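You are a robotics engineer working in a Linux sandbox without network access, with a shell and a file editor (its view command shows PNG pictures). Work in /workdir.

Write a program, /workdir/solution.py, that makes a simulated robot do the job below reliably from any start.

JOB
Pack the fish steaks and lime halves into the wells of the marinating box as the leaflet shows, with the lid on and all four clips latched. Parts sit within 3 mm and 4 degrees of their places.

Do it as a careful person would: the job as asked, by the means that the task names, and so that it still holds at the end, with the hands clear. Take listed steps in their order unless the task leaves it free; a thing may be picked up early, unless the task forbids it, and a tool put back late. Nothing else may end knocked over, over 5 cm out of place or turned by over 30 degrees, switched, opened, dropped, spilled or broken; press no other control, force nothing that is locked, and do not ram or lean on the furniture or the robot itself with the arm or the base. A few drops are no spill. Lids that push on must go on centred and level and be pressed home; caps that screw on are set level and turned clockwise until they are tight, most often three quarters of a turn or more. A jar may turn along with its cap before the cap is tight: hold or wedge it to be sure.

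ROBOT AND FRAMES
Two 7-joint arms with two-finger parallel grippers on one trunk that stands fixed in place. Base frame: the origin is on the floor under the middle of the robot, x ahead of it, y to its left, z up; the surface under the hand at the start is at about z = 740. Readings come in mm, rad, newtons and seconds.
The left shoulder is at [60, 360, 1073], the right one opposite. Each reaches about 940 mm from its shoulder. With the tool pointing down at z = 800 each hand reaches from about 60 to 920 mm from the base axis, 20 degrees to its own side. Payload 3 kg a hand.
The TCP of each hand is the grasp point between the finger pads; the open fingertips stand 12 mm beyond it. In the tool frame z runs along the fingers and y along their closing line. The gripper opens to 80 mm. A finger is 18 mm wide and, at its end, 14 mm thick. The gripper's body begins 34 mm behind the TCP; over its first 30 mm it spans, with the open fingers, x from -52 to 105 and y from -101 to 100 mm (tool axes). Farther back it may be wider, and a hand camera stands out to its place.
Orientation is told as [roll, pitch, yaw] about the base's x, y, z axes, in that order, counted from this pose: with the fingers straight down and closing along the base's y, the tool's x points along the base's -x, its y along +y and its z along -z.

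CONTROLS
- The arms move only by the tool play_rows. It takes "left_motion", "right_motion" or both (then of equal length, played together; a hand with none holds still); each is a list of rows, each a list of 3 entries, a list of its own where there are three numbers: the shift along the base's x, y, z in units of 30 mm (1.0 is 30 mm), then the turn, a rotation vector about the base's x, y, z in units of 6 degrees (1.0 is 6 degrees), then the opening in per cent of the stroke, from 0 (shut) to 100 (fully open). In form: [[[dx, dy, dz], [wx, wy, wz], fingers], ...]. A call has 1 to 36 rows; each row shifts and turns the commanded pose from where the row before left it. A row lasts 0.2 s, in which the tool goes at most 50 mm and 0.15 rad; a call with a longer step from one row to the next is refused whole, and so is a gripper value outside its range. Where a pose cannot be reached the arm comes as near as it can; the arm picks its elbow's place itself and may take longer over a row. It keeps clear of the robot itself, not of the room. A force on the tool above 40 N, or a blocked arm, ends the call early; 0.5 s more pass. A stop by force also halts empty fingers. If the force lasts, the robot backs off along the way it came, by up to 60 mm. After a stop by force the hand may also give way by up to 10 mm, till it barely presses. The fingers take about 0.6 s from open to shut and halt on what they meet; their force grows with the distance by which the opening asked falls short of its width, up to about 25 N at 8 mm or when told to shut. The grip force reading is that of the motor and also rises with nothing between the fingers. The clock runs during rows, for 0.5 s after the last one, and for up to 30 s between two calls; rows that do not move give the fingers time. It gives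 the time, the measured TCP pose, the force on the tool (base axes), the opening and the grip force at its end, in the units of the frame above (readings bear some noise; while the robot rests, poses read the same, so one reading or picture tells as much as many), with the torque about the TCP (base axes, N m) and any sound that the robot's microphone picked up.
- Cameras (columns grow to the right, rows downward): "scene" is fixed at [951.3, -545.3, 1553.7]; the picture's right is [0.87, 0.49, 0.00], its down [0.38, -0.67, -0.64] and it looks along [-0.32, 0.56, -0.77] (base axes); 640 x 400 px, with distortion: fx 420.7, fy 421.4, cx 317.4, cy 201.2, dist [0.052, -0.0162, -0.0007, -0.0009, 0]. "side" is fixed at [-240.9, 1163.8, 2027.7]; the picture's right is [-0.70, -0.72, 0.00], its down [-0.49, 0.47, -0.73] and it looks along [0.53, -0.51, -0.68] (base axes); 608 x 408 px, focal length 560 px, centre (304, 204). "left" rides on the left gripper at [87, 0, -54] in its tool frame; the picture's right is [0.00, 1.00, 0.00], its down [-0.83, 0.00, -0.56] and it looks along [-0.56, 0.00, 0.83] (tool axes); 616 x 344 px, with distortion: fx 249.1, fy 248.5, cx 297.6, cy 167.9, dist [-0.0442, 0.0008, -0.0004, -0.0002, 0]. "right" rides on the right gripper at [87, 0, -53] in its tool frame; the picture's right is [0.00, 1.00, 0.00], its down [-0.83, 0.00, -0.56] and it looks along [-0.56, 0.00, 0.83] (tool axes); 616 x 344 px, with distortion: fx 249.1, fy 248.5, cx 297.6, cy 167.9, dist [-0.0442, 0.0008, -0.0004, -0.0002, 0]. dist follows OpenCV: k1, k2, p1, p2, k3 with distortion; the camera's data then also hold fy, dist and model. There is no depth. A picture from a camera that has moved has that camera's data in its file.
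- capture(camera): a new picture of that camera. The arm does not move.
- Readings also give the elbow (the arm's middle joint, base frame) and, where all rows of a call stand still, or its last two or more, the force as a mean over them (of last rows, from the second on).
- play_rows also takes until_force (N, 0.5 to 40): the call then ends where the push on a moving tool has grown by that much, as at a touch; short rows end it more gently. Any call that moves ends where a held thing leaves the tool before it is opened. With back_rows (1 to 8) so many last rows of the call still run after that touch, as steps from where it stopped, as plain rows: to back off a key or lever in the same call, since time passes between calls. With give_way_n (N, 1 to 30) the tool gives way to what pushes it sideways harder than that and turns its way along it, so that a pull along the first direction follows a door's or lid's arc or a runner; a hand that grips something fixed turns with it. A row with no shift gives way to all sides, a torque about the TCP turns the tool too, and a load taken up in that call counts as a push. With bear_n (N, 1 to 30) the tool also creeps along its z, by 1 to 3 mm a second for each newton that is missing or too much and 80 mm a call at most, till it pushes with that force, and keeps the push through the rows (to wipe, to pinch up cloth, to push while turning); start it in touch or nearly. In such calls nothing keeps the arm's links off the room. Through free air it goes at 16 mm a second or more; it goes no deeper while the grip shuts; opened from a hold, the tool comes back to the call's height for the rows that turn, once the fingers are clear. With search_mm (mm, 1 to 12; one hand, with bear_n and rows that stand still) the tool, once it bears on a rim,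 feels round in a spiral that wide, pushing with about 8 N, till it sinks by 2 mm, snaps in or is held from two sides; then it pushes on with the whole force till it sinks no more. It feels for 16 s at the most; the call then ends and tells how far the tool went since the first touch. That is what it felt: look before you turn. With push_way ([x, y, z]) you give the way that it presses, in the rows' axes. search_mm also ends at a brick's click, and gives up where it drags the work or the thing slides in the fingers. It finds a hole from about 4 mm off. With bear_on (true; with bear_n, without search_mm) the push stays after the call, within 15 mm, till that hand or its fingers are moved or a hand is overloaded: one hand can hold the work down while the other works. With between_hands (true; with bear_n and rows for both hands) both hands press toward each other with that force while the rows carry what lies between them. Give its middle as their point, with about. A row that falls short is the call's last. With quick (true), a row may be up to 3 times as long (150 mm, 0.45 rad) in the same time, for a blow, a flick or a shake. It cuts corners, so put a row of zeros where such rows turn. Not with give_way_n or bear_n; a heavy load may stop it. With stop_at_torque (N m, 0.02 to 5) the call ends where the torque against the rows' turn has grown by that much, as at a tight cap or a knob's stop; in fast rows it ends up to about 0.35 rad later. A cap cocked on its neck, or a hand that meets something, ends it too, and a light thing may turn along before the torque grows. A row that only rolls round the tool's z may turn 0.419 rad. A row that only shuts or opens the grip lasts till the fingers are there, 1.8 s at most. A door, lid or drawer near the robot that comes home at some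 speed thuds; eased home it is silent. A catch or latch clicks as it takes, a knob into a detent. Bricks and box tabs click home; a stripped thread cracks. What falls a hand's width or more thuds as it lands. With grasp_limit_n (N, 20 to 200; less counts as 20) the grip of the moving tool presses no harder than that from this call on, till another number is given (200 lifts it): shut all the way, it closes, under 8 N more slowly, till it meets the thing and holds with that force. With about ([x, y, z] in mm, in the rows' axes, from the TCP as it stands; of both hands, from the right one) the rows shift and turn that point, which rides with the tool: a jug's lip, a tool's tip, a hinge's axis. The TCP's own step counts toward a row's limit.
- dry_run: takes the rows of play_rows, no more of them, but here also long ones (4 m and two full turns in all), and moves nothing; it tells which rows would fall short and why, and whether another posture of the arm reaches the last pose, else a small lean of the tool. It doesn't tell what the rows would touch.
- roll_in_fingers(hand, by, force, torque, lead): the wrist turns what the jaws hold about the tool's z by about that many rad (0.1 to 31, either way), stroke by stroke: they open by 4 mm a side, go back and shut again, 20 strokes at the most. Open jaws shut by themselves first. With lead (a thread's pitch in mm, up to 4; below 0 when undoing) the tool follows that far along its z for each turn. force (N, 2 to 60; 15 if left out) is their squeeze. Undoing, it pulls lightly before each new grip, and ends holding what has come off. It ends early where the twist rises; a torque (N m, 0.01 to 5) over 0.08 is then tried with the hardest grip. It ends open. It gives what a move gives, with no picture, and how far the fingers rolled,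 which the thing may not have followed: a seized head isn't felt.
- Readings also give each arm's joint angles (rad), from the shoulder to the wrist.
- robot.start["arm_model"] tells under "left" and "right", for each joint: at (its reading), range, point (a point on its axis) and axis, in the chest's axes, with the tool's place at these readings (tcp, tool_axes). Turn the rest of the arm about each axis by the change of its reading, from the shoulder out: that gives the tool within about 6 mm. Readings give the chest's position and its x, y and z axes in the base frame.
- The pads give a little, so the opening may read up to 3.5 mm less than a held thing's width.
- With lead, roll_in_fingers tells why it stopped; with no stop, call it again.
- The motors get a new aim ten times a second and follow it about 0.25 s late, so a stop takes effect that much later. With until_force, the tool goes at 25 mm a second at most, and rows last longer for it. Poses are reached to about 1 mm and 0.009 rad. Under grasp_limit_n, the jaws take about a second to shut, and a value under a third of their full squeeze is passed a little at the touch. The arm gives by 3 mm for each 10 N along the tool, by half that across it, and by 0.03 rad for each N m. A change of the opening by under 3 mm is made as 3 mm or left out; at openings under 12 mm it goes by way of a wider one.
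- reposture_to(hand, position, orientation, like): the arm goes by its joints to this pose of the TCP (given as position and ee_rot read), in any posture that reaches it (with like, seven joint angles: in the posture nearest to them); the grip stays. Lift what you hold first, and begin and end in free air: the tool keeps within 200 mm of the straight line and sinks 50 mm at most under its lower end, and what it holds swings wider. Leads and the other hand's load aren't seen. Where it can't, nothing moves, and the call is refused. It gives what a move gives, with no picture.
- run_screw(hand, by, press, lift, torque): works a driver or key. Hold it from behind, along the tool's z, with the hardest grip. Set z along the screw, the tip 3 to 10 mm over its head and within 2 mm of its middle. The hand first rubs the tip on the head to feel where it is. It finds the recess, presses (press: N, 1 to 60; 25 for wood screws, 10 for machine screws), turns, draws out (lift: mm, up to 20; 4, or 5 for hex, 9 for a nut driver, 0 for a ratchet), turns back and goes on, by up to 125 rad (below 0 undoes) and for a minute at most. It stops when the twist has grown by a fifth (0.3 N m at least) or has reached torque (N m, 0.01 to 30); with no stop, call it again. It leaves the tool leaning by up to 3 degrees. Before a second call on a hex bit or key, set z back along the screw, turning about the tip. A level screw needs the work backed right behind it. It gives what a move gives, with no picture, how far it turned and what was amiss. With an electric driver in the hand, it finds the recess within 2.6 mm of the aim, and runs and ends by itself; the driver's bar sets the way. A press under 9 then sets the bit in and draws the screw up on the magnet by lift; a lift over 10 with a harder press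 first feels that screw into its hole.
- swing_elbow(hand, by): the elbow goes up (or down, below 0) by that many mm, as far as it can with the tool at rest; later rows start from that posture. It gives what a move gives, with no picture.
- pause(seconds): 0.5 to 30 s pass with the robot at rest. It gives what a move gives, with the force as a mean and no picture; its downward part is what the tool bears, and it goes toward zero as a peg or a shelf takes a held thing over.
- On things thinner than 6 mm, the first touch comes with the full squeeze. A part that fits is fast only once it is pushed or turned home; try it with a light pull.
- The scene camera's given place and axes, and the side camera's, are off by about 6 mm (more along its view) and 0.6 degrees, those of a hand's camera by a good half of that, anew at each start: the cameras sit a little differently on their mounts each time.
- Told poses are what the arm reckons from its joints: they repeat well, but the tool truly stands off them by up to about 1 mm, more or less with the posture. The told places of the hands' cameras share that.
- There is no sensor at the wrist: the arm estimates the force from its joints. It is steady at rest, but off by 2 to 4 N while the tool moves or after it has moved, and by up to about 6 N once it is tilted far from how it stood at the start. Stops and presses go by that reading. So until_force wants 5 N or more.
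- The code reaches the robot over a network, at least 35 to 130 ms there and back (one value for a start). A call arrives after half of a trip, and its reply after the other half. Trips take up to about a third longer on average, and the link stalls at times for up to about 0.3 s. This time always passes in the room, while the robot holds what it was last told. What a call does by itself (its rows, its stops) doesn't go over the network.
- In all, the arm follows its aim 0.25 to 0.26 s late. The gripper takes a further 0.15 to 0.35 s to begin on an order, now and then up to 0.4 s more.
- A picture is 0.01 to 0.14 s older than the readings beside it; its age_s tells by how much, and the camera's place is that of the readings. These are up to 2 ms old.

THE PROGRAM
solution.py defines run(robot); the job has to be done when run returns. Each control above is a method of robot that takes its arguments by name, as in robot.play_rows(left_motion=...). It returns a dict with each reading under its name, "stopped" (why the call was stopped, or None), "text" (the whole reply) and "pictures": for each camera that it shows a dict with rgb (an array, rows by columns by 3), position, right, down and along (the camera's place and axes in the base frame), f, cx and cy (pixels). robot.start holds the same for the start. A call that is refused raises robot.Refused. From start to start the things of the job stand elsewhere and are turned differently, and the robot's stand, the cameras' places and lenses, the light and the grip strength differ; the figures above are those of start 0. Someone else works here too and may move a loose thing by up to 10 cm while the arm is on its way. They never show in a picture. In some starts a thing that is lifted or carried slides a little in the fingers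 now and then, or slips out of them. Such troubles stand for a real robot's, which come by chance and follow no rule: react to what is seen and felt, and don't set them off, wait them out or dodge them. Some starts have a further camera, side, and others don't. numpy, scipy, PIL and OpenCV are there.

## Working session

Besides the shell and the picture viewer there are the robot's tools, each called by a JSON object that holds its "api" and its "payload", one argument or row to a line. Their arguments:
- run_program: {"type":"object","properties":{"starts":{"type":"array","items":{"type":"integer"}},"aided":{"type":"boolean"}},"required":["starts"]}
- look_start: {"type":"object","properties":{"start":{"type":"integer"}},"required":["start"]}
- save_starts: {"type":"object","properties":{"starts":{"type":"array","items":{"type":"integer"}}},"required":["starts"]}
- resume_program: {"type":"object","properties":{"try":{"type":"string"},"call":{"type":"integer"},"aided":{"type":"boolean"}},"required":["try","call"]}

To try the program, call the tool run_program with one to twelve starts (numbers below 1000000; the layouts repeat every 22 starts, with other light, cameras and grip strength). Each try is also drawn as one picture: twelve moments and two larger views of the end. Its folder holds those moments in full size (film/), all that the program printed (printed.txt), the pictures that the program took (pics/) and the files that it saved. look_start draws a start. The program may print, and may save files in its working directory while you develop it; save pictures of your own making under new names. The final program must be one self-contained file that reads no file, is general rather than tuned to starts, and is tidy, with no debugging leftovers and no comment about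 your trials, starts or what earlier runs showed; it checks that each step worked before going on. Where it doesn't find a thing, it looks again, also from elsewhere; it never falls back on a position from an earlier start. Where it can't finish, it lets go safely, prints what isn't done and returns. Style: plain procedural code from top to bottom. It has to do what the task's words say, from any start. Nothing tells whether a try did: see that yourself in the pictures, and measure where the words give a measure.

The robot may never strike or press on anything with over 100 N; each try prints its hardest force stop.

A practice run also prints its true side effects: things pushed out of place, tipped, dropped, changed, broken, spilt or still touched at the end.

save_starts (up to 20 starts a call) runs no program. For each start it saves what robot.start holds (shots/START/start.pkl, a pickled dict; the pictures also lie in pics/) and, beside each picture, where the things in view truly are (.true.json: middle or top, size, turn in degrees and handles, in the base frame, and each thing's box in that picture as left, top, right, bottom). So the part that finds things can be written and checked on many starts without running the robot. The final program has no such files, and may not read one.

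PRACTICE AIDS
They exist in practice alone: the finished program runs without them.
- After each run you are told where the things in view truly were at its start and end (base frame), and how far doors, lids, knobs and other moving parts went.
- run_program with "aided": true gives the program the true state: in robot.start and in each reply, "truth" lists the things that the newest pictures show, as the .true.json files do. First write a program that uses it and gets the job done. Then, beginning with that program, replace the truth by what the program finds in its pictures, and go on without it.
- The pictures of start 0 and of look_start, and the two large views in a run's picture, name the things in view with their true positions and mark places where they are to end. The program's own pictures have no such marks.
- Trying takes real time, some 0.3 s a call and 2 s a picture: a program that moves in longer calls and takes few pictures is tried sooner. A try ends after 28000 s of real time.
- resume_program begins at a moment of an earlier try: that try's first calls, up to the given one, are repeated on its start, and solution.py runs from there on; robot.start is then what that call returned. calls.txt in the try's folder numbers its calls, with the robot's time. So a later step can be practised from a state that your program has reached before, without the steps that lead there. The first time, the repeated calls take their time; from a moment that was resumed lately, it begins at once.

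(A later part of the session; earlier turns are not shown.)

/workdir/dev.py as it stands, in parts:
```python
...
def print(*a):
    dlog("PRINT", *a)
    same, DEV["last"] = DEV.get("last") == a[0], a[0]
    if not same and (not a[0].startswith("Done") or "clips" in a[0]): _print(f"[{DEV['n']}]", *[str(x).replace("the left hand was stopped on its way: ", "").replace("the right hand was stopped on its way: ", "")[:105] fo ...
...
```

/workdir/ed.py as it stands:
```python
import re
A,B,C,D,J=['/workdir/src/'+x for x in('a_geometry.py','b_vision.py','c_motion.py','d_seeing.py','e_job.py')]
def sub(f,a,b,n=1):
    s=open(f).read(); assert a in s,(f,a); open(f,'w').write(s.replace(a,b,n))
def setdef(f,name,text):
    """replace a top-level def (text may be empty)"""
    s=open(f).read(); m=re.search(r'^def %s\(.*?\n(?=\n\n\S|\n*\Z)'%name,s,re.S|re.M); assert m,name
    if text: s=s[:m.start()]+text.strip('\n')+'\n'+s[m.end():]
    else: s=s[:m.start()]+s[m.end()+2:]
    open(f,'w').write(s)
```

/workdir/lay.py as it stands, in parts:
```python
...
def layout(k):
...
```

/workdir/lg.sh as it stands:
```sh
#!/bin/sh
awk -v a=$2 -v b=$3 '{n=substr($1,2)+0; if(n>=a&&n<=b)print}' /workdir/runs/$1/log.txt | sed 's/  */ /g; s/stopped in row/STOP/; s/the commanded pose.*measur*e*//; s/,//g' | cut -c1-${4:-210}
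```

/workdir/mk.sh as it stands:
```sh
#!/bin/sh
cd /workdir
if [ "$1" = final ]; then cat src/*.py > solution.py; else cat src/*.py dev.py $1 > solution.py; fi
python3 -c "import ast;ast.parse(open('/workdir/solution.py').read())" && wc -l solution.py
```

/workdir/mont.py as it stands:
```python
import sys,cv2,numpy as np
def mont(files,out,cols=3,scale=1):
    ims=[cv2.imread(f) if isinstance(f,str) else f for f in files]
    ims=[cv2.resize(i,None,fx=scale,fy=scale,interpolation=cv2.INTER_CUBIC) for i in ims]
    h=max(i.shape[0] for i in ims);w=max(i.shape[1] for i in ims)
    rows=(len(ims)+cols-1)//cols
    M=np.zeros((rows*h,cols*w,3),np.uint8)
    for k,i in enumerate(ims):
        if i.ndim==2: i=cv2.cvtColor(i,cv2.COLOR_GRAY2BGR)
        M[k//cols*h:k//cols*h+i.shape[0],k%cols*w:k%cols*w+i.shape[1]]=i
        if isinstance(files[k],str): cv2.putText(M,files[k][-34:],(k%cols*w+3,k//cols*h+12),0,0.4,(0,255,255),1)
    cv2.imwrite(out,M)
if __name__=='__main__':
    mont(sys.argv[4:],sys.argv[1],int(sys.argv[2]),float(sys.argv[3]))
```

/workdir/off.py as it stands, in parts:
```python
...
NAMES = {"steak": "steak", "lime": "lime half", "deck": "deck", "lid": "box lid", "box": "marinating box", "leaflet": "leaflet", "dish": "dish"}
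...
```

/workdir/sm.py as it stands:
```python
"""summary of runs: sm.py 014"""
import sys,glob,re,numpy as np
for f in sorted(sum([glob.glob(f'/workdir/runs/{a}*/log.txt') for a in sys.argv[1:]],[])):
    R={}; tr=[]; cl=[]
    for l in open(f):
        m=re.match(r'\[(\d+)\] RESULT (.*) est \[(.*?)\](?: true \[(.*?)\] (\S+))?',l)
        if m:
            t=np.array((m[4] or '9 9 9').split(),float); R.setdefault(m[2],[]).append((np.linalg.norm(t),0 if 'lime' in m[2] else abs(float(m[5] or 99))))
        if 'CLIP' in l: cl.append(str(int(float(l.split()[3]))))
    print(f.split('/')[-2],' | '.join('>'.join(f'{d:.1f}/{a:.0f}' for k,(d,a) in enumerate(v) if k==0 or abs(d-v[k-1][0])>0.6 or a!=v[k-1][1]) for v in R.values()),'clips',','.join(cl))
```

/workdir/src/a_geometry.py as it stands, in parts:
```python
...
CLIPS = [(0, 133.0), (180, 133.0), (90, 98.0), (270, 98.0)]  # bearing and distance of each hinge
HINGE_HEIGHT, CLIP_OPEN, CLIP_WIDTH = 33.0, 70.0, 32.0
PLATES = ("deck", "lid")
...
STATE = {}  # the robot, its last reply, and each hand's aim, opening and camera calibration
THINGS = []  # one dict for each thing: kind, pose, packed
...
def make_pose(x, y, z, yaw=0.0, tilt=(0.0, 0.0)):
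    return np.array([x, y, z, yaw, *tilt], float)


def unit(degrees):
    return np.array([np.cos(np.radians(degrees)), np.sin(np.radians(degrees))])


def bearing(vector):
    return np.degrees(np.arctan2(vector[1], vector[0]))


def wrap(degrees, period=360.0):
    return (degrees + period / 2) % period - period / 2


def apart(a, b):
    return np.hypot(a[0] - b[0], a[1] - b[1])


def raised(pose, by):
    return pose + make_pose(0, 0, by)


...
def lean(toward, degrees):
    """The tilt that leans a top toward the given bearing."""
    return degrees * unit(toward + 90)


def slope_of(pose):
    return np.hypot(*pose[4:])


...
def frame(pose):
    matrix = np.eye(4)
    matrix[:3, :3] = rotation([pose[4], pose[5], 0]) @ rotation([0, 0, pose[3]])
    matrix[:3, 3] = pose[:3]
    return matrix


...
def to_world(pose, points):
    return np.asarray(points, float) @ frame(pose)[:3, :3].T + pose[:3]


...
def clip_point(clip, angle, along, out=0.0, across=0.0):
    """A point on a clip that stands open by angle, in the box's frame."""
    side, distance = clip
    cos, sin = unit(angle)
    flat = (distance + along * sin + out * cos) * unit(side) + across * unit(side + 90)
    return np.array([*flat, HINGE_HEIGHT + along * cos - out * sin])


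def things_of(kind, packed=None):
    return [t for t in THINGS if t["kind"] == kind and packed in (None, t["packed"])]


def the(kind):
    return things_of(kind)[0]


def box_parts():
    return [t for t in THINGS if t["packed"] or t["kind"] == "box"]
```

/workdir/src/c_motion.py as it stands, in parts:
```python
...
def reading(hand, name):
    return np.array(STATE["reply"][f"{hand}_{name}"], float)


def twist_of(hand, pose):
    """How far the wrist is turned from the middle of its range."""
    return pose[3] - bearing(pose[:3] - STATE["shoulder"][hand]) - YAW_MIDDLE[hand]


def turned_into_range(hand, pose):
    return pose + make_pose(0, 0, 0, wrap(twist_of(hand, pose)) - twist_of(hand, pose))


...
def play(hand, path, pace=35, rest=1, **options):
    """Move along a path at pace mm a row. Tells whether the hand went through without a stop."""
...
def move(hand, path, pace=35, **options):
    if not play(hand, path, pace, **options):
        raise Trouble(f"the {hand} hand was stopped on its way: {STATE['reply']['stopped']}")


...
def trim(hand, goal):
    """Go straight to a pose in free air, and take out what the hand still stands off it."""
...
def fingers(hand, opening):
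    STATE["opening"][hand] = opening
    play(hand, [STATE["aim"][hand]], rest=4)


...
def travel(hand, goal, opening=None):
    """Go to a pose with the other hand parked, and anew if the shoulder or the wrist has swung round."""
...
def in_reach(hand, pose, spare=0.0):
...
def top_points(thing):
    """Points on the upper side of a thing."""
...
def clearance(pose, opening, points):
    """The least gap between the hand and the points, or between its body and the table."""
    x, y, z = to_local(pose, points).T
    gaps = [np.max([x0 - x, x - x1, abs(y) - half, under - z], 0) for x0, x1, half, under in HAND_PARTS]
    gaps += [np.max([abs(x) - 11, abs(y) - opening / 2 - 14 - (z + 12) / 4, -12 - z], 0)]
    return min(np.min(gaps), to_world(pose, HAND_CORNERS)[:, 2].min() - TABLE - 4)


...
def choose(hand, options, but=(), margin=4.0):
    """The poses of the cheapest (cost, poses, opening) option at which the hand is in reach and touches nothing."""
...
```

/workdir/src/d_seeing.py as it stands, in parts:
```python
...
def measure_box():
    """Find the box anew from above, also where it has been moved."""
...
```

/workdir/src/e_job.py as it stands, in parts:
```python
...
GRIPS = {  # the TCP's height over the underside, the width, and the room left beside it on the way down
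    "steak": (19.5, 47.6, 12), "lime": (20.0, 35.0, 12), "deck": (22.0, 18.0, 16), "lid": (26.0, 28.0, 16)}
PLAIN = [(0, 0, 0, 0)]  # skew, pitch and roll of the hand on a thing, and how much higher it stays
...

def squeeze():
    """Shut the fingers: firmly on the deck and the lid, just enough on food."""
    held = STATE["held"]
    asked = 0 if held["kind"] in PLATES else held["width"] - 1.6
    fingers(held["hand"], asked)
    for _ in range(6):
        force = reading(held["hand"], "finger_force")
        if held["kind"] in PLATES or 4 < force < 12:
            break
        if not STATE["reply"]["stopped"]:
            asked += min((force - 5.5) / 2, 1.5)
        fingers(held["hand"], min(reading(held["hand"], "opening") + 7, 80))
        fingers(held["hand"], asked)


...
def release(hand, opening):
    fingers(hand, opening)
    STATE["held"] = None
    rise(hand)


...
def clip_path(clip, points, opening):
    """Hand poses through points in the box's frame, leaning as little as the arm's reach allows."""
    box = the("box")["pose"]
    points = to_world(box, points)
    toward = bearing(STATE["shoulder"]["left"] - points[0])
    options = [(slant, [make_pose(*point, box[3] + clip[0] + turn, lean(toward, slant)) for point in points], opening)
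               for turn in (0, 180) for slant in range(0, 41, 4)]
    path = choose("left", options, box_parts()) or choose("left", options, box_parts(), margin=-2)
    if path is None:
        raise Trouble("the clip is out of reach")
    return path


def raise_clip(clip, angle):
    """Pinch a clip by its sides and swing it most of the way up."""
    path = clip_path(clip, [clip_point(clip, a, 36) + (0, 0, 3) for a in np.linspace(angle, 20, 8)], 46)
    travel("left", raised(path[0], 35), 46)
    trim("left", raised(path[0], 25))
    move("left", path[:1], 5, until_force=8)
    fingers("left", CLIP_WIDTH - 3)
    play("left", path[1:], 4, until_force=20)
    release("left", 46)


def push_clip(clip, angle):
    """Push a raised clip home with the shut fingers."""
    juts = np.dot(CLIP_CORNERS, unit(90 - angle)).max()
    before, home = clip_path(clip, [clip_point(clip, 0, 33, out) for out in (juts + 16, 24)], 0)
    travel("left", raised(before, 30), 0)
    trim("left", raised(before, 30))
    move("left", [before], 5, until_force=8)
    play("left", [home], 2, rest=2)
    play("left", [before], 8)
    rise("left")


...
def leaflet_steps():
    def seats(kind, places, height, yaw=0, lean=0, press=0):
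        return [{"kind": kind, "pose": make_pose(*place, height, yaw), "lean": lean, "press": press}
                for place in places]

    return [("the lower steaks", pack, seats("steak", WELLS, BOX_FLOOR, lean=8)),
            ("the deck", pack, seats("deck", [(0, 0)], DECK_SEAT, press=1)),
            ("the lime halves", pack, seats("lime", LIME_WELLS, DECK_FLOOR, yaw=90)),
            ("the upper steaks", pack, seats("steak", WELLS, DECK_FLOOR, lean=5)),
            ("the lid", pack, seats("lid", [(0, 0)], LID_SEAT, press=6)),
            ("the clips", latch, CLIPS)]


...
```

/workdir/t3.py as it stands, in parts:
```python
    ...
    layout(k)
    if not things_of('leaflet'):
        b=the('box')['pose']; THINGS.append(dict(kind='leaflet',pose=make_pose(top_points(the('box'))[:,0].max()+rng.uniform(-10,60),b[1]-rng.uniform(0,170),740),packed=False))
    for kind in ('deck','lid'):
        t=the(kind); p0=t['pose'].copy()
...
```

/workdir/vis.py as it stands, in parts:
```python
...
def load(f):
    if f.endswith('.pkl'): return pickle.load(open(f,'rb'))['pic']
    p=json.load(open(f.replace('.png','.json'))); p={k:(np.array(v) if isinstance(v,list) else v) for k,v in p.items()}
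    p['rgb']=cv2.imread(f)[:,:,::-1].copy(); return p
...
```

```bash
cd /workdir && cat > e9.py <<'EOF'
exec(open('ed.py').read())
setdef(J,'squeeze','''
def squeeze():
    """Shut the fingers: firmly on the deck and the lid, and on food just enough for a steady hold."""
    hand, asked = STATE["held"]["hand"], STATE["held"]["width"] - 3.4
    if STATE["held"]["kind"] in PLATES:
        return fingers(hand, 0)
    for _ in range(7):
        fingers(hand, asked)
        spare = reading(hand, "opening") - asked
        if spare > 1.3 and reading(hand, "finger_force") < 17 and not STATE["reply"]["stopped"]:
            return
        fingers(hand, min(asked + 9, 80))
        asked += np.clip(1.5 * (spare - 2), -2.5, 1.5)
''')
sub(J,'"lime": (20.0, 35.0, 12)','"lime": (19.5, 35.6, 12)')
EOF
python3 e9.py; cat > t8.py <<'EOF'
from lay import *
rng=np.random.default_rng(1)
def opts(hand,clip,points,opening,but,margin):
    box = the("box")["pose"]; points = to_world(box, points)
    toward = bearing(STATE["shoulder"][hand] - points[0])
    options = [(slant, [make_pose(*point, box[3] + clip[0] + turn, lean(toward, slant)) for point in points], opening) for turn in (0, 180) for slant in range(0, 41, 4)]
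    p=choose(hand, options, but, margin)
    return '--' if p is None else '%d%s'%(round(slope_of(p[0])),'i' if abs(wrap(p[0][3]-box[3]-clip[0]))<1 else 'o')
for k in range(22):
    layout(k); b=the('box'); THINGS[:]=[t for t in THINGS if t['kind'] in('box','leaflet','dish')]+[dict(kind='lid',pose=raised(b['pose'],60),packed=True)]
    out=[]
    for clip in CLIPS:
        R=[clip_point(clip, a, 36) + (0, 0, 3) for a in np.linspace(70, 20, 8)]
        o=[opts('left',clip,R,46,box_parts(),4),opts('left',clip,R,46,[b],4),opts('right',clip,R,46,[b],4)]
        if o[1][0]!='0': out.append('/'.join(o)+str(to_world(b['pose'],R[0])[:2].astype(int)))
    print(k,b['pose'][[0,1,3]].astype(int),*out)
EOF
python3 t8.py
```

```text
0 [ 741  189 -118] 12i/12o/--[857 127]
1 [742 275  47] 4i/4i/--[855 397] 4i/4i/--[838 185]
2 [494 289  27]
3 [681 160  11] 4i/4i/--[844 191]
4 [733 225 -77] 8i/8o/--[861 254]
5 [681 176  71]
6 [701 174  92] 4i/4i/--[832 178]
7 [ 742  238 -145] 8i/8i/--[878 333]
8 [ 758  126 -108] 28i/--/--[883  85]
9 [ 742  191 -168] 24i/--/--[905 225]
10 [ 695  225 -107]
11 [646 192 -23]
12 [630 326 -91]
13 [ 630  151 -114]
14 [639 269  93]
15 [619 197 104]
16 [694 266   1] 4i/4i/--[860 268]
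17 [669 240  86]
18 [652 185 -85]
19 [ 703  207 -103]
20 [645 291 -82]
21 [720 316 179] 12i/12i/--[886 313]
```

```bash
cd /workdir && cat > t9.py <<'EOF'
from lay import *
for k in (8,9,0):
    layout(k); b=the('box'); THINGS[:]=[t for t in THINGS if t['kind'] in('box','leaflet','dish')]+[dict(kind='lid',pose=raised(b['pose'],60),packed=True)]
    print(k,b['pose'],[t['pose'] for t in things_of('leaflet')])
    clip=max(CLIPS,key=lambda c:apart(to_world(b['pose'],clip_point(c,70,36)),STATE['shoulder']['left']))
    R=to_world(b['pose'],[clip_point(clip, a, 36) + (0, 0, 3) for a in np.linspace(70, 20, 8)])
    for hand in PARKED:
      toward=bearing(STATE['shoulder'][hand]-R[0])
      for turn in (0,180):
        out=[]
        for slant in range(8,49,8):
            p=turned_into_range(hand,make_pose(*R[0],b['pose'][3]+clip[0]+turn,lean(toward,slant)))
            out.append('%d:%d/%.0f/%.0f'%(slant,in_reach(hand,p),clearance(p,46,top_points(the('lid'))),clearance(p,46,top_points(the('leaflet')))))
        print(' ',hand,turn,'twist %.0f'%twist_of(hand,p),'dist %.0f'%apart(R[0],STATE['shoulder'][hand]),*out)
EOF
python3 t9.py; grep -c . runs/020_start3[01]/log.txt; grep "PRINT" runs/020_start3[01]/log.txt | cut -c1-150 | tail -8
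```

```text
8 [ 758.  126.  740. -108.    0.    0.] []
runs/020_start30/log.txt:823
runs/020_start31/log.txt:657
runs/020_start30/log.txt:[635] PRINT Done: the lid
runs/020_start30/log.txt:[640] PRINT Traceback (most recent call last):
runs/020_start31/log.txt:[194] PRINT Done: the lower steaks
runs/020_start31/log.txt:[224] PRINT Done: the deck
runs/020_start31/log.txt:[276] PRINT Done: the lime halves
runs/020_start31/log.txt:[446] PRINT Done: the upper steaks
runs/020_start31/log.txt:[485] PRINT Done: the lid
runs/020_start31/log.txt:[490] PRINT Traceback (most recent call last):Traceback (most recent call last):
  File "/workdir/t9.py", line 13, in <module>
    out.append('%d:%d/%.0f/%.0f'%(slant,in_reach(hand,p),clearance(p,46,top_points(the('lid'))),clearance(p,46,top_points(the('leaflet')))))
                                                                                                                          ~~~^^^^^^^^^^^
  File "<string>", line 144, in the
IndexError: list index out of range
```

View /workdir/runs/029_start30/film.png

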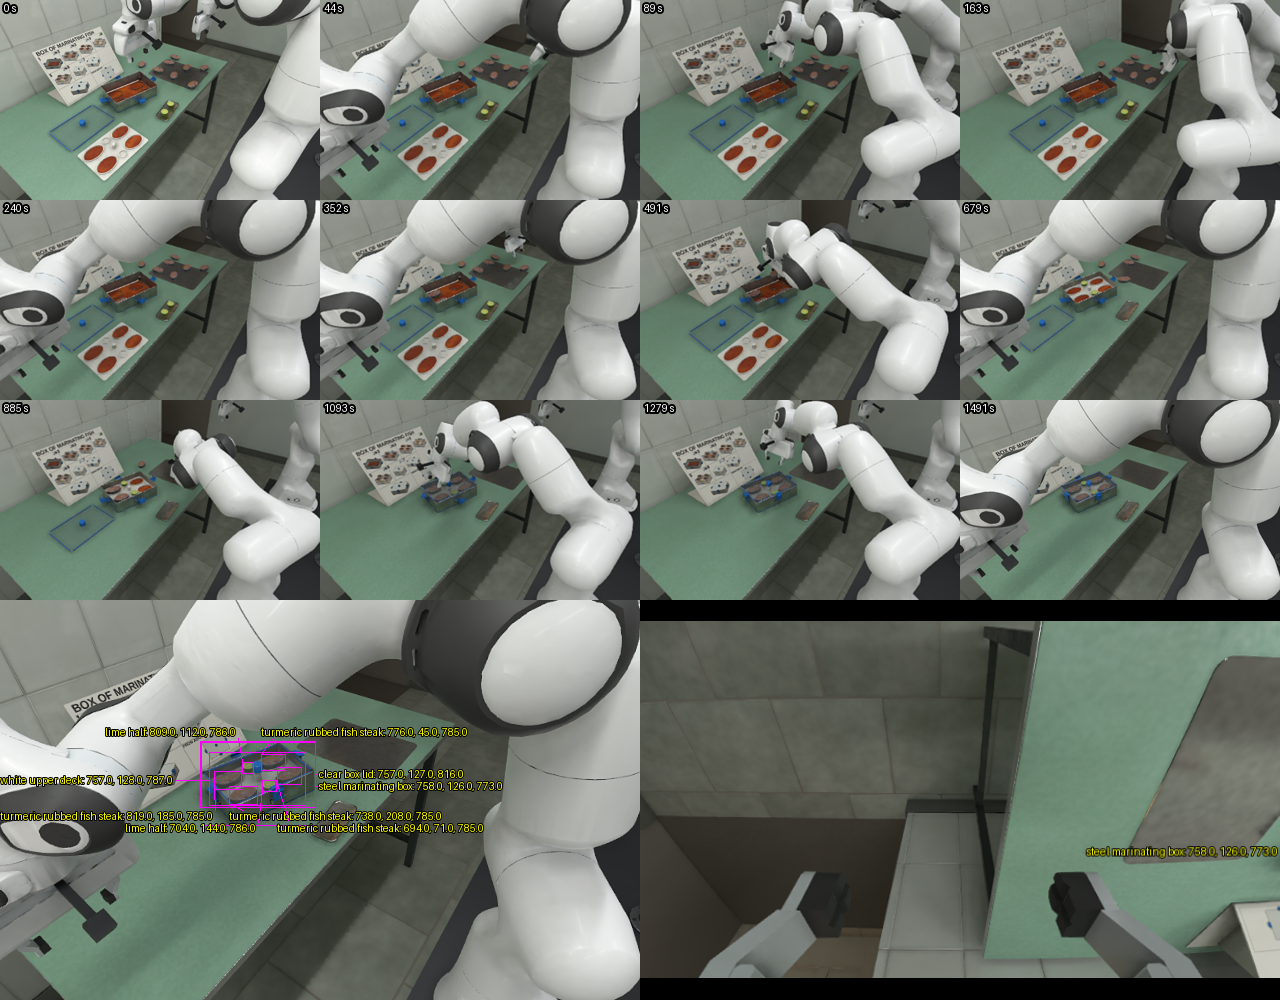

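```bash
cd /workdir && python3 - <<'EOF'
s=open('t9.py').read()
s=s.replace("    print(k,b['pose']","""    if not things_of('leaflet'):
        L=pickle.load(open(glob.glob('runs/02[09]_start%d'%(k+22))[-1]+'/log.pkl','rb')); THINGS.extend([t for t in L['log'][-1]['things'] if t['kind']=='leaflet'])
    print(k,b['pose']""")
open('t9.py','w').write(s)
EOF
python3 t9.py
```

```text
8 [ 758.  126.  740. -108.    0.    0.] [array([960., 183., 740.,   0.,   0.,   0.])]
  left 0 twist 47 dist 868 8:0/7/38 16:0/-2/43 24:0/-14/39 32:1/-16/21 40:1/-16/4 48:1/-17/-12
  left 180 twist -133 dist 868 8:0/13/17 16:0/6/27 24:0/1/33 32:1/-6/44 40:1/-9/43 48:1/-17/34
  right 0 twist -93 dist 936 8:0/10/40 16:0/4/47 24:0/-5/39 32:0/-14/26 40:0/-20/13 48:0/-28/1
  right 180 twist 87 dist 936 8:0/13/15 16:0/8/21 24:0/-1/31 32:0/-11/26 40:0/-20/13 48:0/-28/1
9 [ 742.  191.  740. -168.    0.    0.] [array([948., 141., 740., -10.,   0.,   0.])]
  left 0 twist 68 dist 856 8:0/12/27 16:0/-0/34 24:1/-11/34 32:1/-14/22 40:1/-15/6 48:1/-20/-10
  left 180 twist -112 dist 856 8:0/13/5 16:0/7/18 24:1/1/27 32:1/-5/38 40:1/-12/34 48:1/-20/25
  right 0 twist -70 dist 1028 8:0/12/18 16:0/0/27 24:0/-11/27 32:0/-14/23 40:0/-14/6 48:0/-20/-10
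  right 180 twist 110 dist 1028 8:0/13/4 16:0/7/12 24:0/2/19 32:0/-5/26 40:0/-12/26 48:0/-20/23
0 [ 741.  189.  740. -118.    0.    0.] [array([960., 147., 740.,   2.,   0.,   0.])]
  left 0 twist 35 dist 831 8:0/8/45 16:1/-2/50 24:1/-12/38 32:1/-11/21 40:1/-14/4 48:1/-17/-12
  left 180 twist -145 dist 831 8:0/12/33 16:1/7/45 24:1/1/56 32:1/-6/51 40:1/-14/42 48:1/-17/32
  right 0 twist -106 dist 934 8:0/11/48 16:0/6/50 24:0/-4/35 32:0/-10/21 40:0/-16/7 48:0/-23/-7
  right 180 twist 74 dist 934 8:0/14/32 16:0/6/37 24:0/-4/35 32:0/-10/21 40:0/-16/7 48:0/-23/-7
```

```bash
cd /workdir && cat > t10.py <<'EOF'
from off import *
import os
for d in sorted(glob.glob('runs/*')):
    if not os.path.exists(d+'/log.pkl') or int(d[5:8])<14: continue
    try: L=pickle.load(open(d+'/log.pkl','rb'))['log']
    except Exception: continue
    out=[]
    for kind in('box','dish'):
        P=[(e['view']['n'],t['centre']) for e in L for t in e['truth'] if NAMES[kind] in t['name'] and 'centre' in t]
        out+=[(kind,b[0],np.round(np.subtract(b[1],a[1])[:2]).tolist()) for a,b in zip(P,P[1:]) if apart(a[1],b[1])>8]
    if out: print(d,out)
EOF
python3 t10.py; ./lg.sh 029_start24 0 700 230 | grep "passed its limit"; python3 sm.py 029
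```

```text
[548] push_clip latch l 12 [346.8 217.6 807.8] [ -0.2 0.1 -153.3] F [1.0 2.2 2.6] op 10.0 0.0 t 1094.2 STOP 8 (left hand): the force on the tool passed its limit at 40 N (the readings 
[584] push_clip latch l 11 [434.4 404.9 809.2] [ -0.1 -0.1 -63. ] F [0.6 1.5 0.0] op 0.0 1.0 t 1161.6 STOP 9 (left hand): the force on the tool passed its limit at 40 N (the readings 
029_start22 1.7/0 | 2.5/0>1.8/0 | 1.8/1 | 0.4/0 | 1.5/0 | 0.5/0 | 0.7/0 | 0.3/0>2.0/0>0.4/1 | 1.6/0 | 1.3/0>0.4/0 | 0.7/1 | 1.5/1 clips 70,28,2,70,28,1,70,21,0,70,31,2
029_start23 0.6/1 | 0.6/2 | 0.8/0 | 1.7/1 | 0.0/1 | 1.1/0>2.0/0>0.2/0 | 0.4/0 | 1.4/1>2.2/1>0.4/0 | 1.5/0 | 0.6/1 | 2.0/0>1.4/0 | 1.0/1 clips 70,30,1,70,29,0,70,30,0,70,28,1
029_start24 2.5/0>1.6/0 | 6.5/3>2.4/1>1.6/0 | 0.5/1 | 1.9/0 | 1.0/0 | 0.1/0 | 1.4/0 | 0.7/0 | 1.4/0 | 1.5/0 | 0.6/0 | 0.0/0 clips 70,25,0,70,26,14,0,70,23,12,0,70,28,3
029_start30 1.4/0 | 1.4/0 | 0.3/0 | 1.0/0 | 2.3/0 | 2.1/0 | 2.7/0 | 1.1/0>2.1/0>1.2/1 | 2.5/0 | 1.9/1 | 1.9/1 | 1.5/0 clips 70,25,1,70,24,0,70,25,0,70,1,0,0,70,1,0,0,70,1,0,0,70,1,0,0,70,2,1,0,70,1,0,0,70,1,0,1,70
```

```bash
cd /workdir && cat > e10.py <<'EOF'
exec(open('ed.py').read())
sub(J,'''    path = choose("left", options, box_parts()) or choose("left", options, box_parts(), margin=-2)''',
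'''    path = choose("left", options, [the("box")]) or choose("left", options, [the("box")], margin=-2)''')
setdef(J,'raise_clip','''
def pull_clip(clip, points):
    """Pinch a clip by its sides and lead it through points in the box's frame."""
    path = clip_path(clip, np.add(points, (0, 0, 3)), 46)
    travel("left", raised(path[0], 35), 46)
    trim("left", raised(path[0], 25))
    move("left", path[:1], 5, until_force=8)
    fingers("left", CLIP_WIDTH - 3)
    play("left", path[1:], 4, until_force=20)
    release("left", 46)
'''.replace('def pull_clip(clip, points)','def pull_clip(clip, points, opening)').replace('CLIP_WIDTH - 3','opening').replace('until_force=20','until_force=25')+'''

def draw_near(clips):
    """If the farthest clip is beyond easy reach, draw the box a little nearer by the opposite one."""
    measure_box()
    tips = {clip: clip_point(clip, CLIP_OPEN, 34) for clip in clips}
    away = {clip: apart(to_world(the("box")["pose"], tips[clip]), STATE["shoulder"]["left"]) for clip in clips}
    near = min(clips, key=away.get)
    if max(away.values()) > 833:
        pull_clip(near, [tips[near], tips[near] + (*42 * unit(near[0]), 0)], 0)
''')
sub(J,'''                raise_clip(clip, angle)''','''                pull_clip(clip, [clip_point(clip, a, 36) for a in np.linspace(angle, 20, 8)], CLIP_WIDTH - 3)''')
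sub(J,'''    """Push a raised clip home with the shut fingers."""''','''    """Push a raised clip home with the shut fingers, rising as it does."""''')
sub(J,'''[clip_point(clip, 0, 33, out) for out in (juts + 16, 24)]''','''[clip_point(clip, 0, 50 - out / 2, out) for out in (juts + 16, 24)]''')
sub(J,'''    return [("the lower steaks", pack,''','''    return [("the box's place", draw_near, CLIPS),
            ("the lower steaks", pack,''')
EOF
python3 e10.py; cat > x3.py <<'EOF'

_steps = leaflet_steps
def leaflet_steps():
    s = _steps(); return [s[0], s[-2], s[-1]]
EOF
./mk.sh x3.py
```

```text
1613 solution.py
```

{"api": "run_program", "payload": {
  "starts": [24,30,31],
  "aided": true
}}

```text
start 24: the program ran to its end; ended at 350 s after 169 calls; force stops 0; side effects: none; picture: runs/034_start24/film.png
truly, at the start (base frame, mm): steel marinating box middle [494.0, 289.0, 773.0], turned 27.0 degrees; white upper deck middle [350.0, 603.0, 755.0], turned -112.0 degrees; clear box lid middle [654.0, 608.0, 756.0], turned 1.0 degrees; turmeric rubbed fish steak middle [249.0, -4.0, 751.0], turned 93.0 degrees; turmeric rubbed fish steak middle [281.0, -181.0, 751.0], turned 89.0 degrees; turmeric rubbed fish steak middle [368.0, -99.0, 751.0], turned 107.0 degrees; turmeric rubbed fish steak middle [517.0, -248.0, 749.0], turned -73.0 degrees; turmeric rubbed fish steak middle [618.0, -56.0, 749.0], turned 52.0 degrees; turmeric rubbed fish steak middle [603.0, 89.0, 749.0], turned 23.0 degrees; turmeric rubbed fish steak middle [734.0, -103.0, 749.0], turned -71.0 degrees; turmeric rubbed fish steak middle [395.0, 91.0, 749.0], turned 166.0 degrees; lime half middle [259.0, 179.0, 754.0], turned -90.0 degrees; lime half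 middle [259.0, 111.0, 754.0], turned -90.0 degrees; right box clip middle [634.0, 360.0, 781.0], turned to 70.0 degrees (shut 0.0, open 70.0); back box clip middle [439.0, 398.0, 781.0], turned to 70.0 degrees (shut 0.0, open 70.0); front box clip middle [549.0, 180.0, 781.0], turned to 70.0 degrees (shut 0.0, open 70.0)
truly, at the end (base frame, mm): steel marinating box middle [493.0, 290.0, 773.0], turned 27.0 degrees; white upper deck middle [350.0, 603.0, 755.0], turned -112.0 degrees; clear box lid middle [494.0, 290.0, 816.0], turned 27.0 degrees; turmeric rubbed fish steak middle [249.0, -4.0, 751.0], turned 93.0 degrees; turmeric rubbed fish steak middle [281.0, -181.0, 751.0], turned 89.0 degrees; turmeric rubbed fish steak middle [368.0, -99.0, 751.0], turned 107.0 degrees; turmeric rubbed fish steak middle [517.0, -248.0, 749.0], turned -73.0 degrees; turmeric rubbed fish steak middle [618.0, -56.0, 749.0], turned 52.0 degrees; turmeric rubbed fish steak middle [603.0, 89.0, 749.0], turned 23.0 degrees; turmeric rubbed fish steak middle [734.0, -103.0, 749.0], turned -71.0 degrees; turmeric rubbed fish steak middle [395.0, 91.0, 749.0], turned 166.0 degrees; lime half middle [259.0, 179.0, 754.0], turned -90.0 degrees; lime half middle [259.0, 111.0, 754.0], turned -90.0 degrees; back box clip middle [449.0, 378.0, 798.0], turned to 0.0 degrees (shut 0.0, open 70.0); right box clip middle [613.0, 350.0, 798.0], turned to 0.0 degrees (shut 0.0, open 70.0)
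truly, parts that move: right box clip turns from 0 (shut) to 70 (open) degrees: 70 at the start, 0 to 70 on the way, 0 at the end; back box clip turns from 0 (shut) to 70 (open) degrees: 70 at the start, 0 to 70 on the way, 0 at the end; front box clip turns from 0 (shut) to 70 (open) degrees: 70 at the start, 0.1 to 70 on the way, 0.1 at the end; left box clip turns from 0 (shut) to 70 (open) degrees: 70 at the start, 0 to 70 on the way, 0 at the end
[167] Done: the clips

start 30: the program ran to its end; ended at 351 s after 177 calls; force stops 0; side effects: none; picture: runs/034_start30/film.png
truly, at the start (base frame, mm): steel marinating box middle [758.0, 126.0, 773.0], turned -108.0 degrees; white upper deck middle [568.0, 438.0, 755.0], turned 86.0 degrees; clear box lid middle [781.0, 431.0, 756.0], turned -92.0 degrees; turmeric rubbed fish steak middle [510.0, -152.0, 751.0], turned 78.0 degrees; turmeric rubbed fish steak middle [538.0, -366.0, 750.0], turned 79.0 degrees; turmeric rubbed fish steak middle [654.0, -169.0, 751.0], turned 111.0 degrees; turmeric rubbed fish steak middle [634.0, -301.0, 751.0], turned 97.0 degrees; turmeric rubbed fish steak middle [775.0, -164.0, 751.0], turned 8.0 degrees; turmeric rubbed fish steak middle [769.0, -286.0, 751.0], turned -162.0 degrees; turmeric rubbed fish steak middle [911.0, -165.0, 749.0], turned 114.0 degrees; turmeric rubbed fish steak middle [779.0, -379.0, 749.0], turned -10.0 degrees; lime half middle [508.0, 146.0, 754.0], turned -83.0 degrees; lime half middle [517.0, 79.0, 754.0], turned -83.0 degrees; front box clip middle [642.0, 163.0, 781.0], turned to 70.0 degrees (shut 0.0, open 70.0); steel fish board middle [655.0, -226.0, 741.0], turned -88.0 degrees; small steel dish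 middle [512.0, 113.0, 744.0], turned -83.0 degrees
truly, at the end (base frame, mm): steel marinating box middle [722.0, 139.0, 773.0], turned -107.0 degrees; white upper deck middle [568.0, 438.0, 755.0], turned 86.0 degrees; clear box lid middle [721.0, 139.0, 816.0], turned -107.0 degrees; turmeric rubbed fish steak middle [510.0, -152.0, 751.0], turned 78.0 degrees; turmeric rubbed fish steak middle [538.0, -366.0, 750.0], turned 79.0 degrees; turmeric rubbed fish steak middle [654.0, -169.0, 751.0], turned 111.0 degrees; turmeric rubbed fish steak middle [634.0, -301.0, 751.0], turned 97.0 degrees; turmeric rubbed fish steak middle [775.0, -164.0, 751.0], turned 8.0 degrees; turmeric rubbed fish steak middle [769.0, -286.0, 751.0], turned -162.0 degrees; turmeric rubbed fish steak middle [911.0, -165.0, 749.0], turned 114.0 degrees; turmeric rubbed fish steak middle [779.0, -379.0, 749.0], turned -10.0 degrees; lime half middle [508.0, 146.0, 754.0], turned -83.0 degrees; lime half middle [517.0, 79.0, 754.0], turned -83.0 degrees
truly, parts that move: front box clip turns from 0 (shut) to 70 (open) degrees: 70 at the start, 0 to 70 on the way, 0 at the end; right box clip turns from 0 (shut) to 70 (open) degrees: 70 at the start, 0 to 70 on the way, 0 at the end; back box clip turns from 0 (shut) to 70 (open) degrees: 70 at the start, 0.1 to 70 on the way, 0.1 at the end; left box clip turns from 0 (shut) to 70 (open) degrees: 70 at the start, 0 to 70 on the way, 0 at the end
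[175] Done: the clips

start 31: the program ran to its end; ended at 739 s after 147 calls; force stops 0; side effects: mb lid is still touched; picture: runs/034_start31/film.png
truly, at the start (base frame, mm): steel marinating box middle [742.0, 191.0, 773.0], turned -168.0 degrees; white upper deck middle [604.0, 485.0, 755.0], turned -173.0 degrees; clear box lid middle [859.0, 515.0, 756.0], turned -95.0 degrees; turmeric rubbed fish steak middle [711.0, -2.0, 749.0], turned 128.0 degrees; turmeric rubbed fish steak middle [517.0, -189.0, 751.0], turned -70.0 degrees; turmeric rubbed fish steak middle [686.0, -311.0, 750.0], turned -154.0 degrees; turmeric rubbed fish steak middle [607.0, -82.0, 751.0], turned -151.0 degrees; turmeric rubbed fish steak middle [783.0, -184.0, 751.0], turned 61.0 degrees; turmeric rubbed fish steak middle [578.0, -304.0, 750.0], turned -22.0 degrees; turmeric rubbed fish steak middle [888.0, -167.0, 749.0], turned 166.0 degrees; turmeric rubbed fish steak middle [791.0, -298.0, 751.0], turned 163.0 degrees; lime half middle [528.0, 137.0, 754.0], turned -100.0 degrees; lime half middle [516.0, 70.0, 754.0], turned -100.0 degrees; right box clip middle [588.0, 159.0, 781.0], turned to 70.0 degrees (shut 0.0, open 70.0); small steel dish middle [522.0, 104.0, 744.0], turned -100.0 degrees; front box clip middle [717.0, 310.0, 781.0], turned to 70.0 degrees (shut 0.0, open 70.0)
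truly, at the end (base frame, mm): steel marinating box middle [704.0, 185.0, 773.0], turned -168.0 degrees; white upper deck middle [604.0, 485.0, 755.0], turned -173.0 degrees; clear box lid middle [879.0, 449.0, 834.0], turned -97.0 degrees; turmeric rubbed fish steak middle [711.0, -2.0, 749.0], turned 128.0 degrees; turmeric rubbed fish steak middle [517.0, -189.0, 751.0], turned -70.0 degrees; turmeric rubbed fish steak middle [686.0, -311.0, 750.0], turned -154.0 degrees; turmeric rubbed fish steak middle [607.0, -82.0, 751.0], turned -151.0 degrees; turmeric rubbed fish steak middle [783.0, -184.0, 751.0], turned 61.0 degrees; turmeric rubbed fish steak middle [578.0, -304.0, 750.0], turned -22.0 degrees; turmeric rubbed fish steak middle [888.0, -167.0, 749.0], turned 166.0 degrees; turmeric rubbed fish steak middle [791.0, -298.0, 751.0], turned 163.0 degrees; lime half middle [528.0, 137.0, 754.0], turned -100.0 degrees; lime half middle [516.0, 70.0, 754.0], turned -100.0 degrees; left box clip middle [857.0, 217.0, 781.0], turned to 70.0 degrees (shut 0.0, open 70.0); front box clip middle [679.0, 304.0, 781.0], turned to 70.0 degrees (shut 0.0, open 70.0); leaflet middle [1043.0, 117.0, 873.0], turned -99.0 degrees
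truly, parts that move: right box clip turns from 0 (shut) to 70 (open) degrees: 70 at the start, 69.7 to 70 on the way, 69.9 at the end; front box clip turns from 0 (shut) to 70 (open) degrees: 70 at the start, 70 to 70 on the way, 70 at the end; back box clip turns from 0 (shut) to 70 (open) degrees: 70 at the start, 70 to 70 on the way, 70 at the end; left box clip turns from 0 (shut) to 70 (open) degrees: 70 at the start, 70 to 70 on the way, 70 at the end
[137] Trouble with the lid: there is no free place for the lid
[141] Giving up: too many troubles with the lid. Not done: the lid, the clips
[142] Trouble with the hands: there is no free place for the lid
[147] Not done: bringing the hands clear
```

```bash
cd /workdir; ./lg.sh 034_start31 28 75 190 | sed 's/move //' | head -60; grep PRINT runs/034_start31/log.txt | cut -c1-100; grep -h CLIP runs/034_start{24,30}/log.txt | awk '{printf "%s ", $4}'
```

```text
[29] fly l 12 [756.2 182.1 993.9] [ 0. 16.8 -29.9] F [-0.4 -0.1 -0.5] op 80.0 0.1 t 73.5 
[31] fly l 14 [737.7 136.1 845.3] [ -0.1 25.1 -90. ] F [-0.6 0.3 -0.7] op 80.0 0.0 t 77.0 
[33] fly l 13 [697.3 152.4 984.9] [ 0.1 25.1 -135. ] F [0.8 -0.4 -1.4] op 80.0 0.0 t 80.2 
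[35] fly l 15 [683.5 206.3 844.5] [ -0.1 25.1 165.1] F [0.6 -1.8 -0.8] op 80.0 0.1 t 83.9 
[36] spot box 0.89@[741 192 12]
[36] fit <genexpr> box [741.5 192. 740. 11.5 0. 0. ] 0.90 4.91 ERR [-0.5 1. 0. ] -0.5 tilt 0.0
[36] mount {'left': [0.04 3.62 -0.09 -0.26 0.31 -0.01] 'right': [2.54 2.4 1.23 0.02 -0.23 -0.02]}
[37] fly l 19 [726.0 137.3 934.2] [ 0. 25. -105.] F [1.1 0.7 -0.9] op 80.0 0.0 t 89.5 
[38] spot box 0.80@[741 192 12]
[38] fit check_box box [741.7 192. 740. 11.5 0. 0. ] 0.99 0.92 ERR [-0.3 1. 0. ] -0.5 tilt 0.0
[39] fly l 15 [579.4 159.4 822.9] [ 0.2 0. -168.3] F [0.0 -0.7 -1.0] op 46.0 0.1 t 94.2 
[40] trim l 3 [580.9 159.2 812.3] [ -0.3 0. -168.8] F [0.1 -0.8 -0.8] op 46.0 0.1 t 95.3 
[41] trim l 2 [579.8 159.0 812.4] [ 0.2 0. -168.3] F [0.6 -0.4 -1.0] op 46.0 0.0 t 96.3 
[42] pull_clip l 6 [579.4 158.7 787.7] [ 0.1 -0.1 -168.3] F [0.6 0.7 -1.0] op 46.0 0.0 t 98.0 
[43] fingers pull_clip l 5 [579.4 158.4 788.1] [ 0.1 0. -168.4] F [1.0 -0.2 -0.6] op 31.9 41.7 t 100.0 
[44] pull_clip draw_near l 12 [541.5 151.8 787.8] [ 0.2 0.1 -168.2] F [7.1 -0.2 -0.4] op 31.9 40.6 t 102.9 
[45] fingers release l 5 [541.5 151.8 787.8] [ 0.2 0. -168.2] F [1.2 -0.8 -0.4] op 46.0 0.0 t 105.3 
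[46] rise l 4 [539.0 150.2 844.3] [ 0.2 0. -168.2] F [0.2 -0.4 -1.7] op 46.0 0.1 t 106.6 
[46] PRINT Done: the box's place
[47] fly l 16 [855.5 461.9 914.9] [ -0.2 24.9 -93.8] F [-0.5 -1.8 -1.0] op 79.8 0.2 t 110.9 
[48] spot lid 0.80@[858 515 84]
[48] fit confirm lid [858.8 515.7 740. 84.4 0. 0. ] 0.86 0.84 ERR [-0.2 0.7 0. ] -0.6 tilt 0.0
[49] fly l 17 [859.5 514.8 792.6] [ 0. -10. -20.5] F [1.6 0.1 -0.1] op 43.9 0.0 t 116.1 
[50] fit line_up lid [859.3 515.4 740. 84.5 0. 0. ] 0.76 0.63 ERR [0.3 0.4 0. ] -0.5 tilt 0.0
[50] fit line_up lid [858.9 515.5 740.1 84.4 0. 0. ] 0.80 1.47 ERR [-0.1 0.5 0.1] -0.6 tilt 0.0
[51] fly l 3 [857.1 515.5 790.4] [ 0. -10. -20.5] F [2.0 0.2 -0.2] op 43.9 0.1 t 117.6 
[52] trim l 2 [857.0 515.5 790.3] [ 0. -10. -20.5] F [2.0 0.3 -0.3] op 43.9 0.1 t 118.5 
[53] trim l 2 [857.2 516.7 789.6] [ 0. -10. -20.5] F [1.6 0.3 -0.1] op 43.9 0.1 t 119.5 
[54] pick fetch l 7 [859.0 515.7 766.5] [ 0. -10. -20.5] F [0.3 1.0 0.1] op 43.9 0.1 t 121.4 
[55] fingers squeeze l 5 [859.0 515.8 766.5] [ 0. -10. -20.5] F [-0.7 1.1 -0.1] op 27.3 41.3 t 123.3 inhand [ -1.6 -0.7 -10.4] yaw -74 tilt 0.0
[56] pick l 7 [859.5 516.2 843.9] [ 0. -10. -20.5] F [0.5 -0.9 -2.9] op 27.3 41.1 t 125.3 inhand [-2.1 -0.4 -9.7] yaw -74 tilt 0.0
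[57] fly l 4 [859.2 515.9 793.7] [ 0. -10. -20.5] F [0.0 -0.9 -2.2] op 27.3 40.8 t 156.7 inhand [ -2.1 0. -10.5] yaw -75 tilt 0.0
[58] put_aside fetch l 8 [859.3 515.9 766.4] [ 0. -10. -20.5] F [-0.2 -0.5 -3.7] op 27.3 40.9 t 158.8 inhand [ -2.1 -0. -10.2] yaw -75 tilt 0.0
[59] fingers release l 5 [859.3 515.9 766.2] [ 0. -10. -20.5] F [-0.3 -0.7 -1.5] op 43.3 0.0 t 160.7 inhand [ -1.2 0.3 -10.2] yaw -75 tilt 0.0
[60] rise l 5 [859.2 516.0 843.9] [ 0. -10. -20.5] F [0.3 -0.1 -1.1] op 43.3 0.0 t 162.3 
[61] fly l 17 [854.0 460.4 914.4] [ -0.3 24.9 -95.5] F [-0.6 0.4 -1.2] op 80.0 0.1 t 166.9 
[62] spot lid 0.81@[858 515 84]
[62] fit confirm lid [859.4 516. 740. 84.1 0. 0. ] 0.86 0.81 ERR [-0.6 0. 0. ] 0.1 tilt 0.0
[63] fly l 18 [859.1 516.0 792.1] [ -0.1 -9.9 -21.2] F [1.5 -0.6 0.3] op 44.1 0.0 t 172.4 
[64] fit line_up lid [860.1 516.3 740. 84. 0. 0. ] 0.81 0.64 ERR [0.1 0.3 0. ] 0.0 tilt 0.0
[64] fit line_up lid [859.5 516.1 740.2 84.2 0. 0. ] 0.80 1.45 ERR [-0.5 0.1 0.2] 0.2 tilt 0.0
[65] fly l 3 [857.1 517.3 790.5] [ -0.1 -10. -20.8] F [1.7 -1.0 0.3] op 44.1 0.1 t 173.8 
[66] trim l 2 [857.1 516.3 789.4] [ -0.1 -10. -20.8] F [1.3 -1.0 0.6] op 44.1 0.0 t 174.7 
[67] trim l 2 [858.0 517.6 790.5] [ -0.1 -10. -20.8] F [1.7 -0.9 0.3] op 44.1 0.1 t 175.7 
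[68] pick fetch l 8 [858.7 515.8 765.7] [ 0.4 -9.7 -20.9] F [1.1 0.4 1.7] op 44.1 0.0 t 177.8 
[69] fingers squeeze l 5 [859.6 515.7 765.7] [ 0.4 -9.8 -20.9] F [1.0 -0.4 1.0] op 27.3 41.4 t 179.8 inhand [-1. -0.6 -9.7] yaw -75 tilt 0.0
[70] pick l 7 [859.8 515.4 843.5] [ 0.8 -9.6 -21. ] F [1.1 -1.0 -2.2] op 27.3 40.6 t 181.7 inhand [-1.3 -0.4 -9.4] yaw -75 tilt 0.0
[71] fly l 4 [859.4 515.1 792.0] [ 0.8 -9.5 -21. ] F [0.5 -1.4 -2.9] op 27.3 41.2 t 213.1 inhand [ -1.1 -0. -10. ] yaw -75 tilt 1.0
[72] trim l 2 [859.6 515.8 792.9] [ 0.3 -9.8 -20.9] F [0.5 -1.5 -2.8] op 27.3 40.9 t 214.0 inhand [-1. -0.7 -9.9] yaw -75 tilt 0.0
[73] put_aside fetch l 8 [859.9 515.6 766.0] [ 0.4 -10.1 -20.9] F [0.2 -0.2 0.3] op 27.3 40.5 t 216.2 inhand [ -0.5 -0.2 -10.1] yaw -75 tilt 0.0
[74] fingers release l 5 [859.8 515.5 765.8] [ 0.4 -10.1 -20.9] F [0.7 -0.2 -0.6] op 43.3 0.1 t 218.1 inhand [-1.4 -0.5 -9.7] yaw -75 tilt 0.0
[75] rise l 5 [859.9 515.7 844.0] [ 0.4 -10.1 -20.9] F [0.8 -0.8 -0.5] op 43.3 0.0 t 219.7 
[46] PRINT Done: the box's place
[137] PRINT Trouble with the lid: there is no free place for the lid
[138] PRINT Trouble with the lid: there is no free place for the lid
[139] PRINT Trouble with the lid: there is no free place for the lid
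[140] PRINT Trouble with the lid: there is no free place for the lid
[141] PRINT Trouble with the lid: there is no free place for the lid
[141] PRINT Giving up: too many troubles with the lid. Not done: the lid, the clips
[142] PRINT Trouble with the hands: there is no free place for the lid
[143] PRINT Trouble with the hands: there is no free place for the lid
[144] PRINT Trouble with the hands: there is no free place for the lid
[145] PRINT Trouble with the hands: there is no free place for the lid
[146] PRINT Trouble with the hands: there is no free place for the lid
[147] PRINT Trouble with the hands: there is no free place for the lid
[147] PRINT Not done: bringing the hands clear
70.0 26.0 1.0 70.0 25.0 0.0 70.0 26.0 0.0 70.0 27.0 2.0 50.0 22.0 1.0 70.0 25.0 0.0 70.0 23.0 0.0 70.0 27.0 2.0 
```

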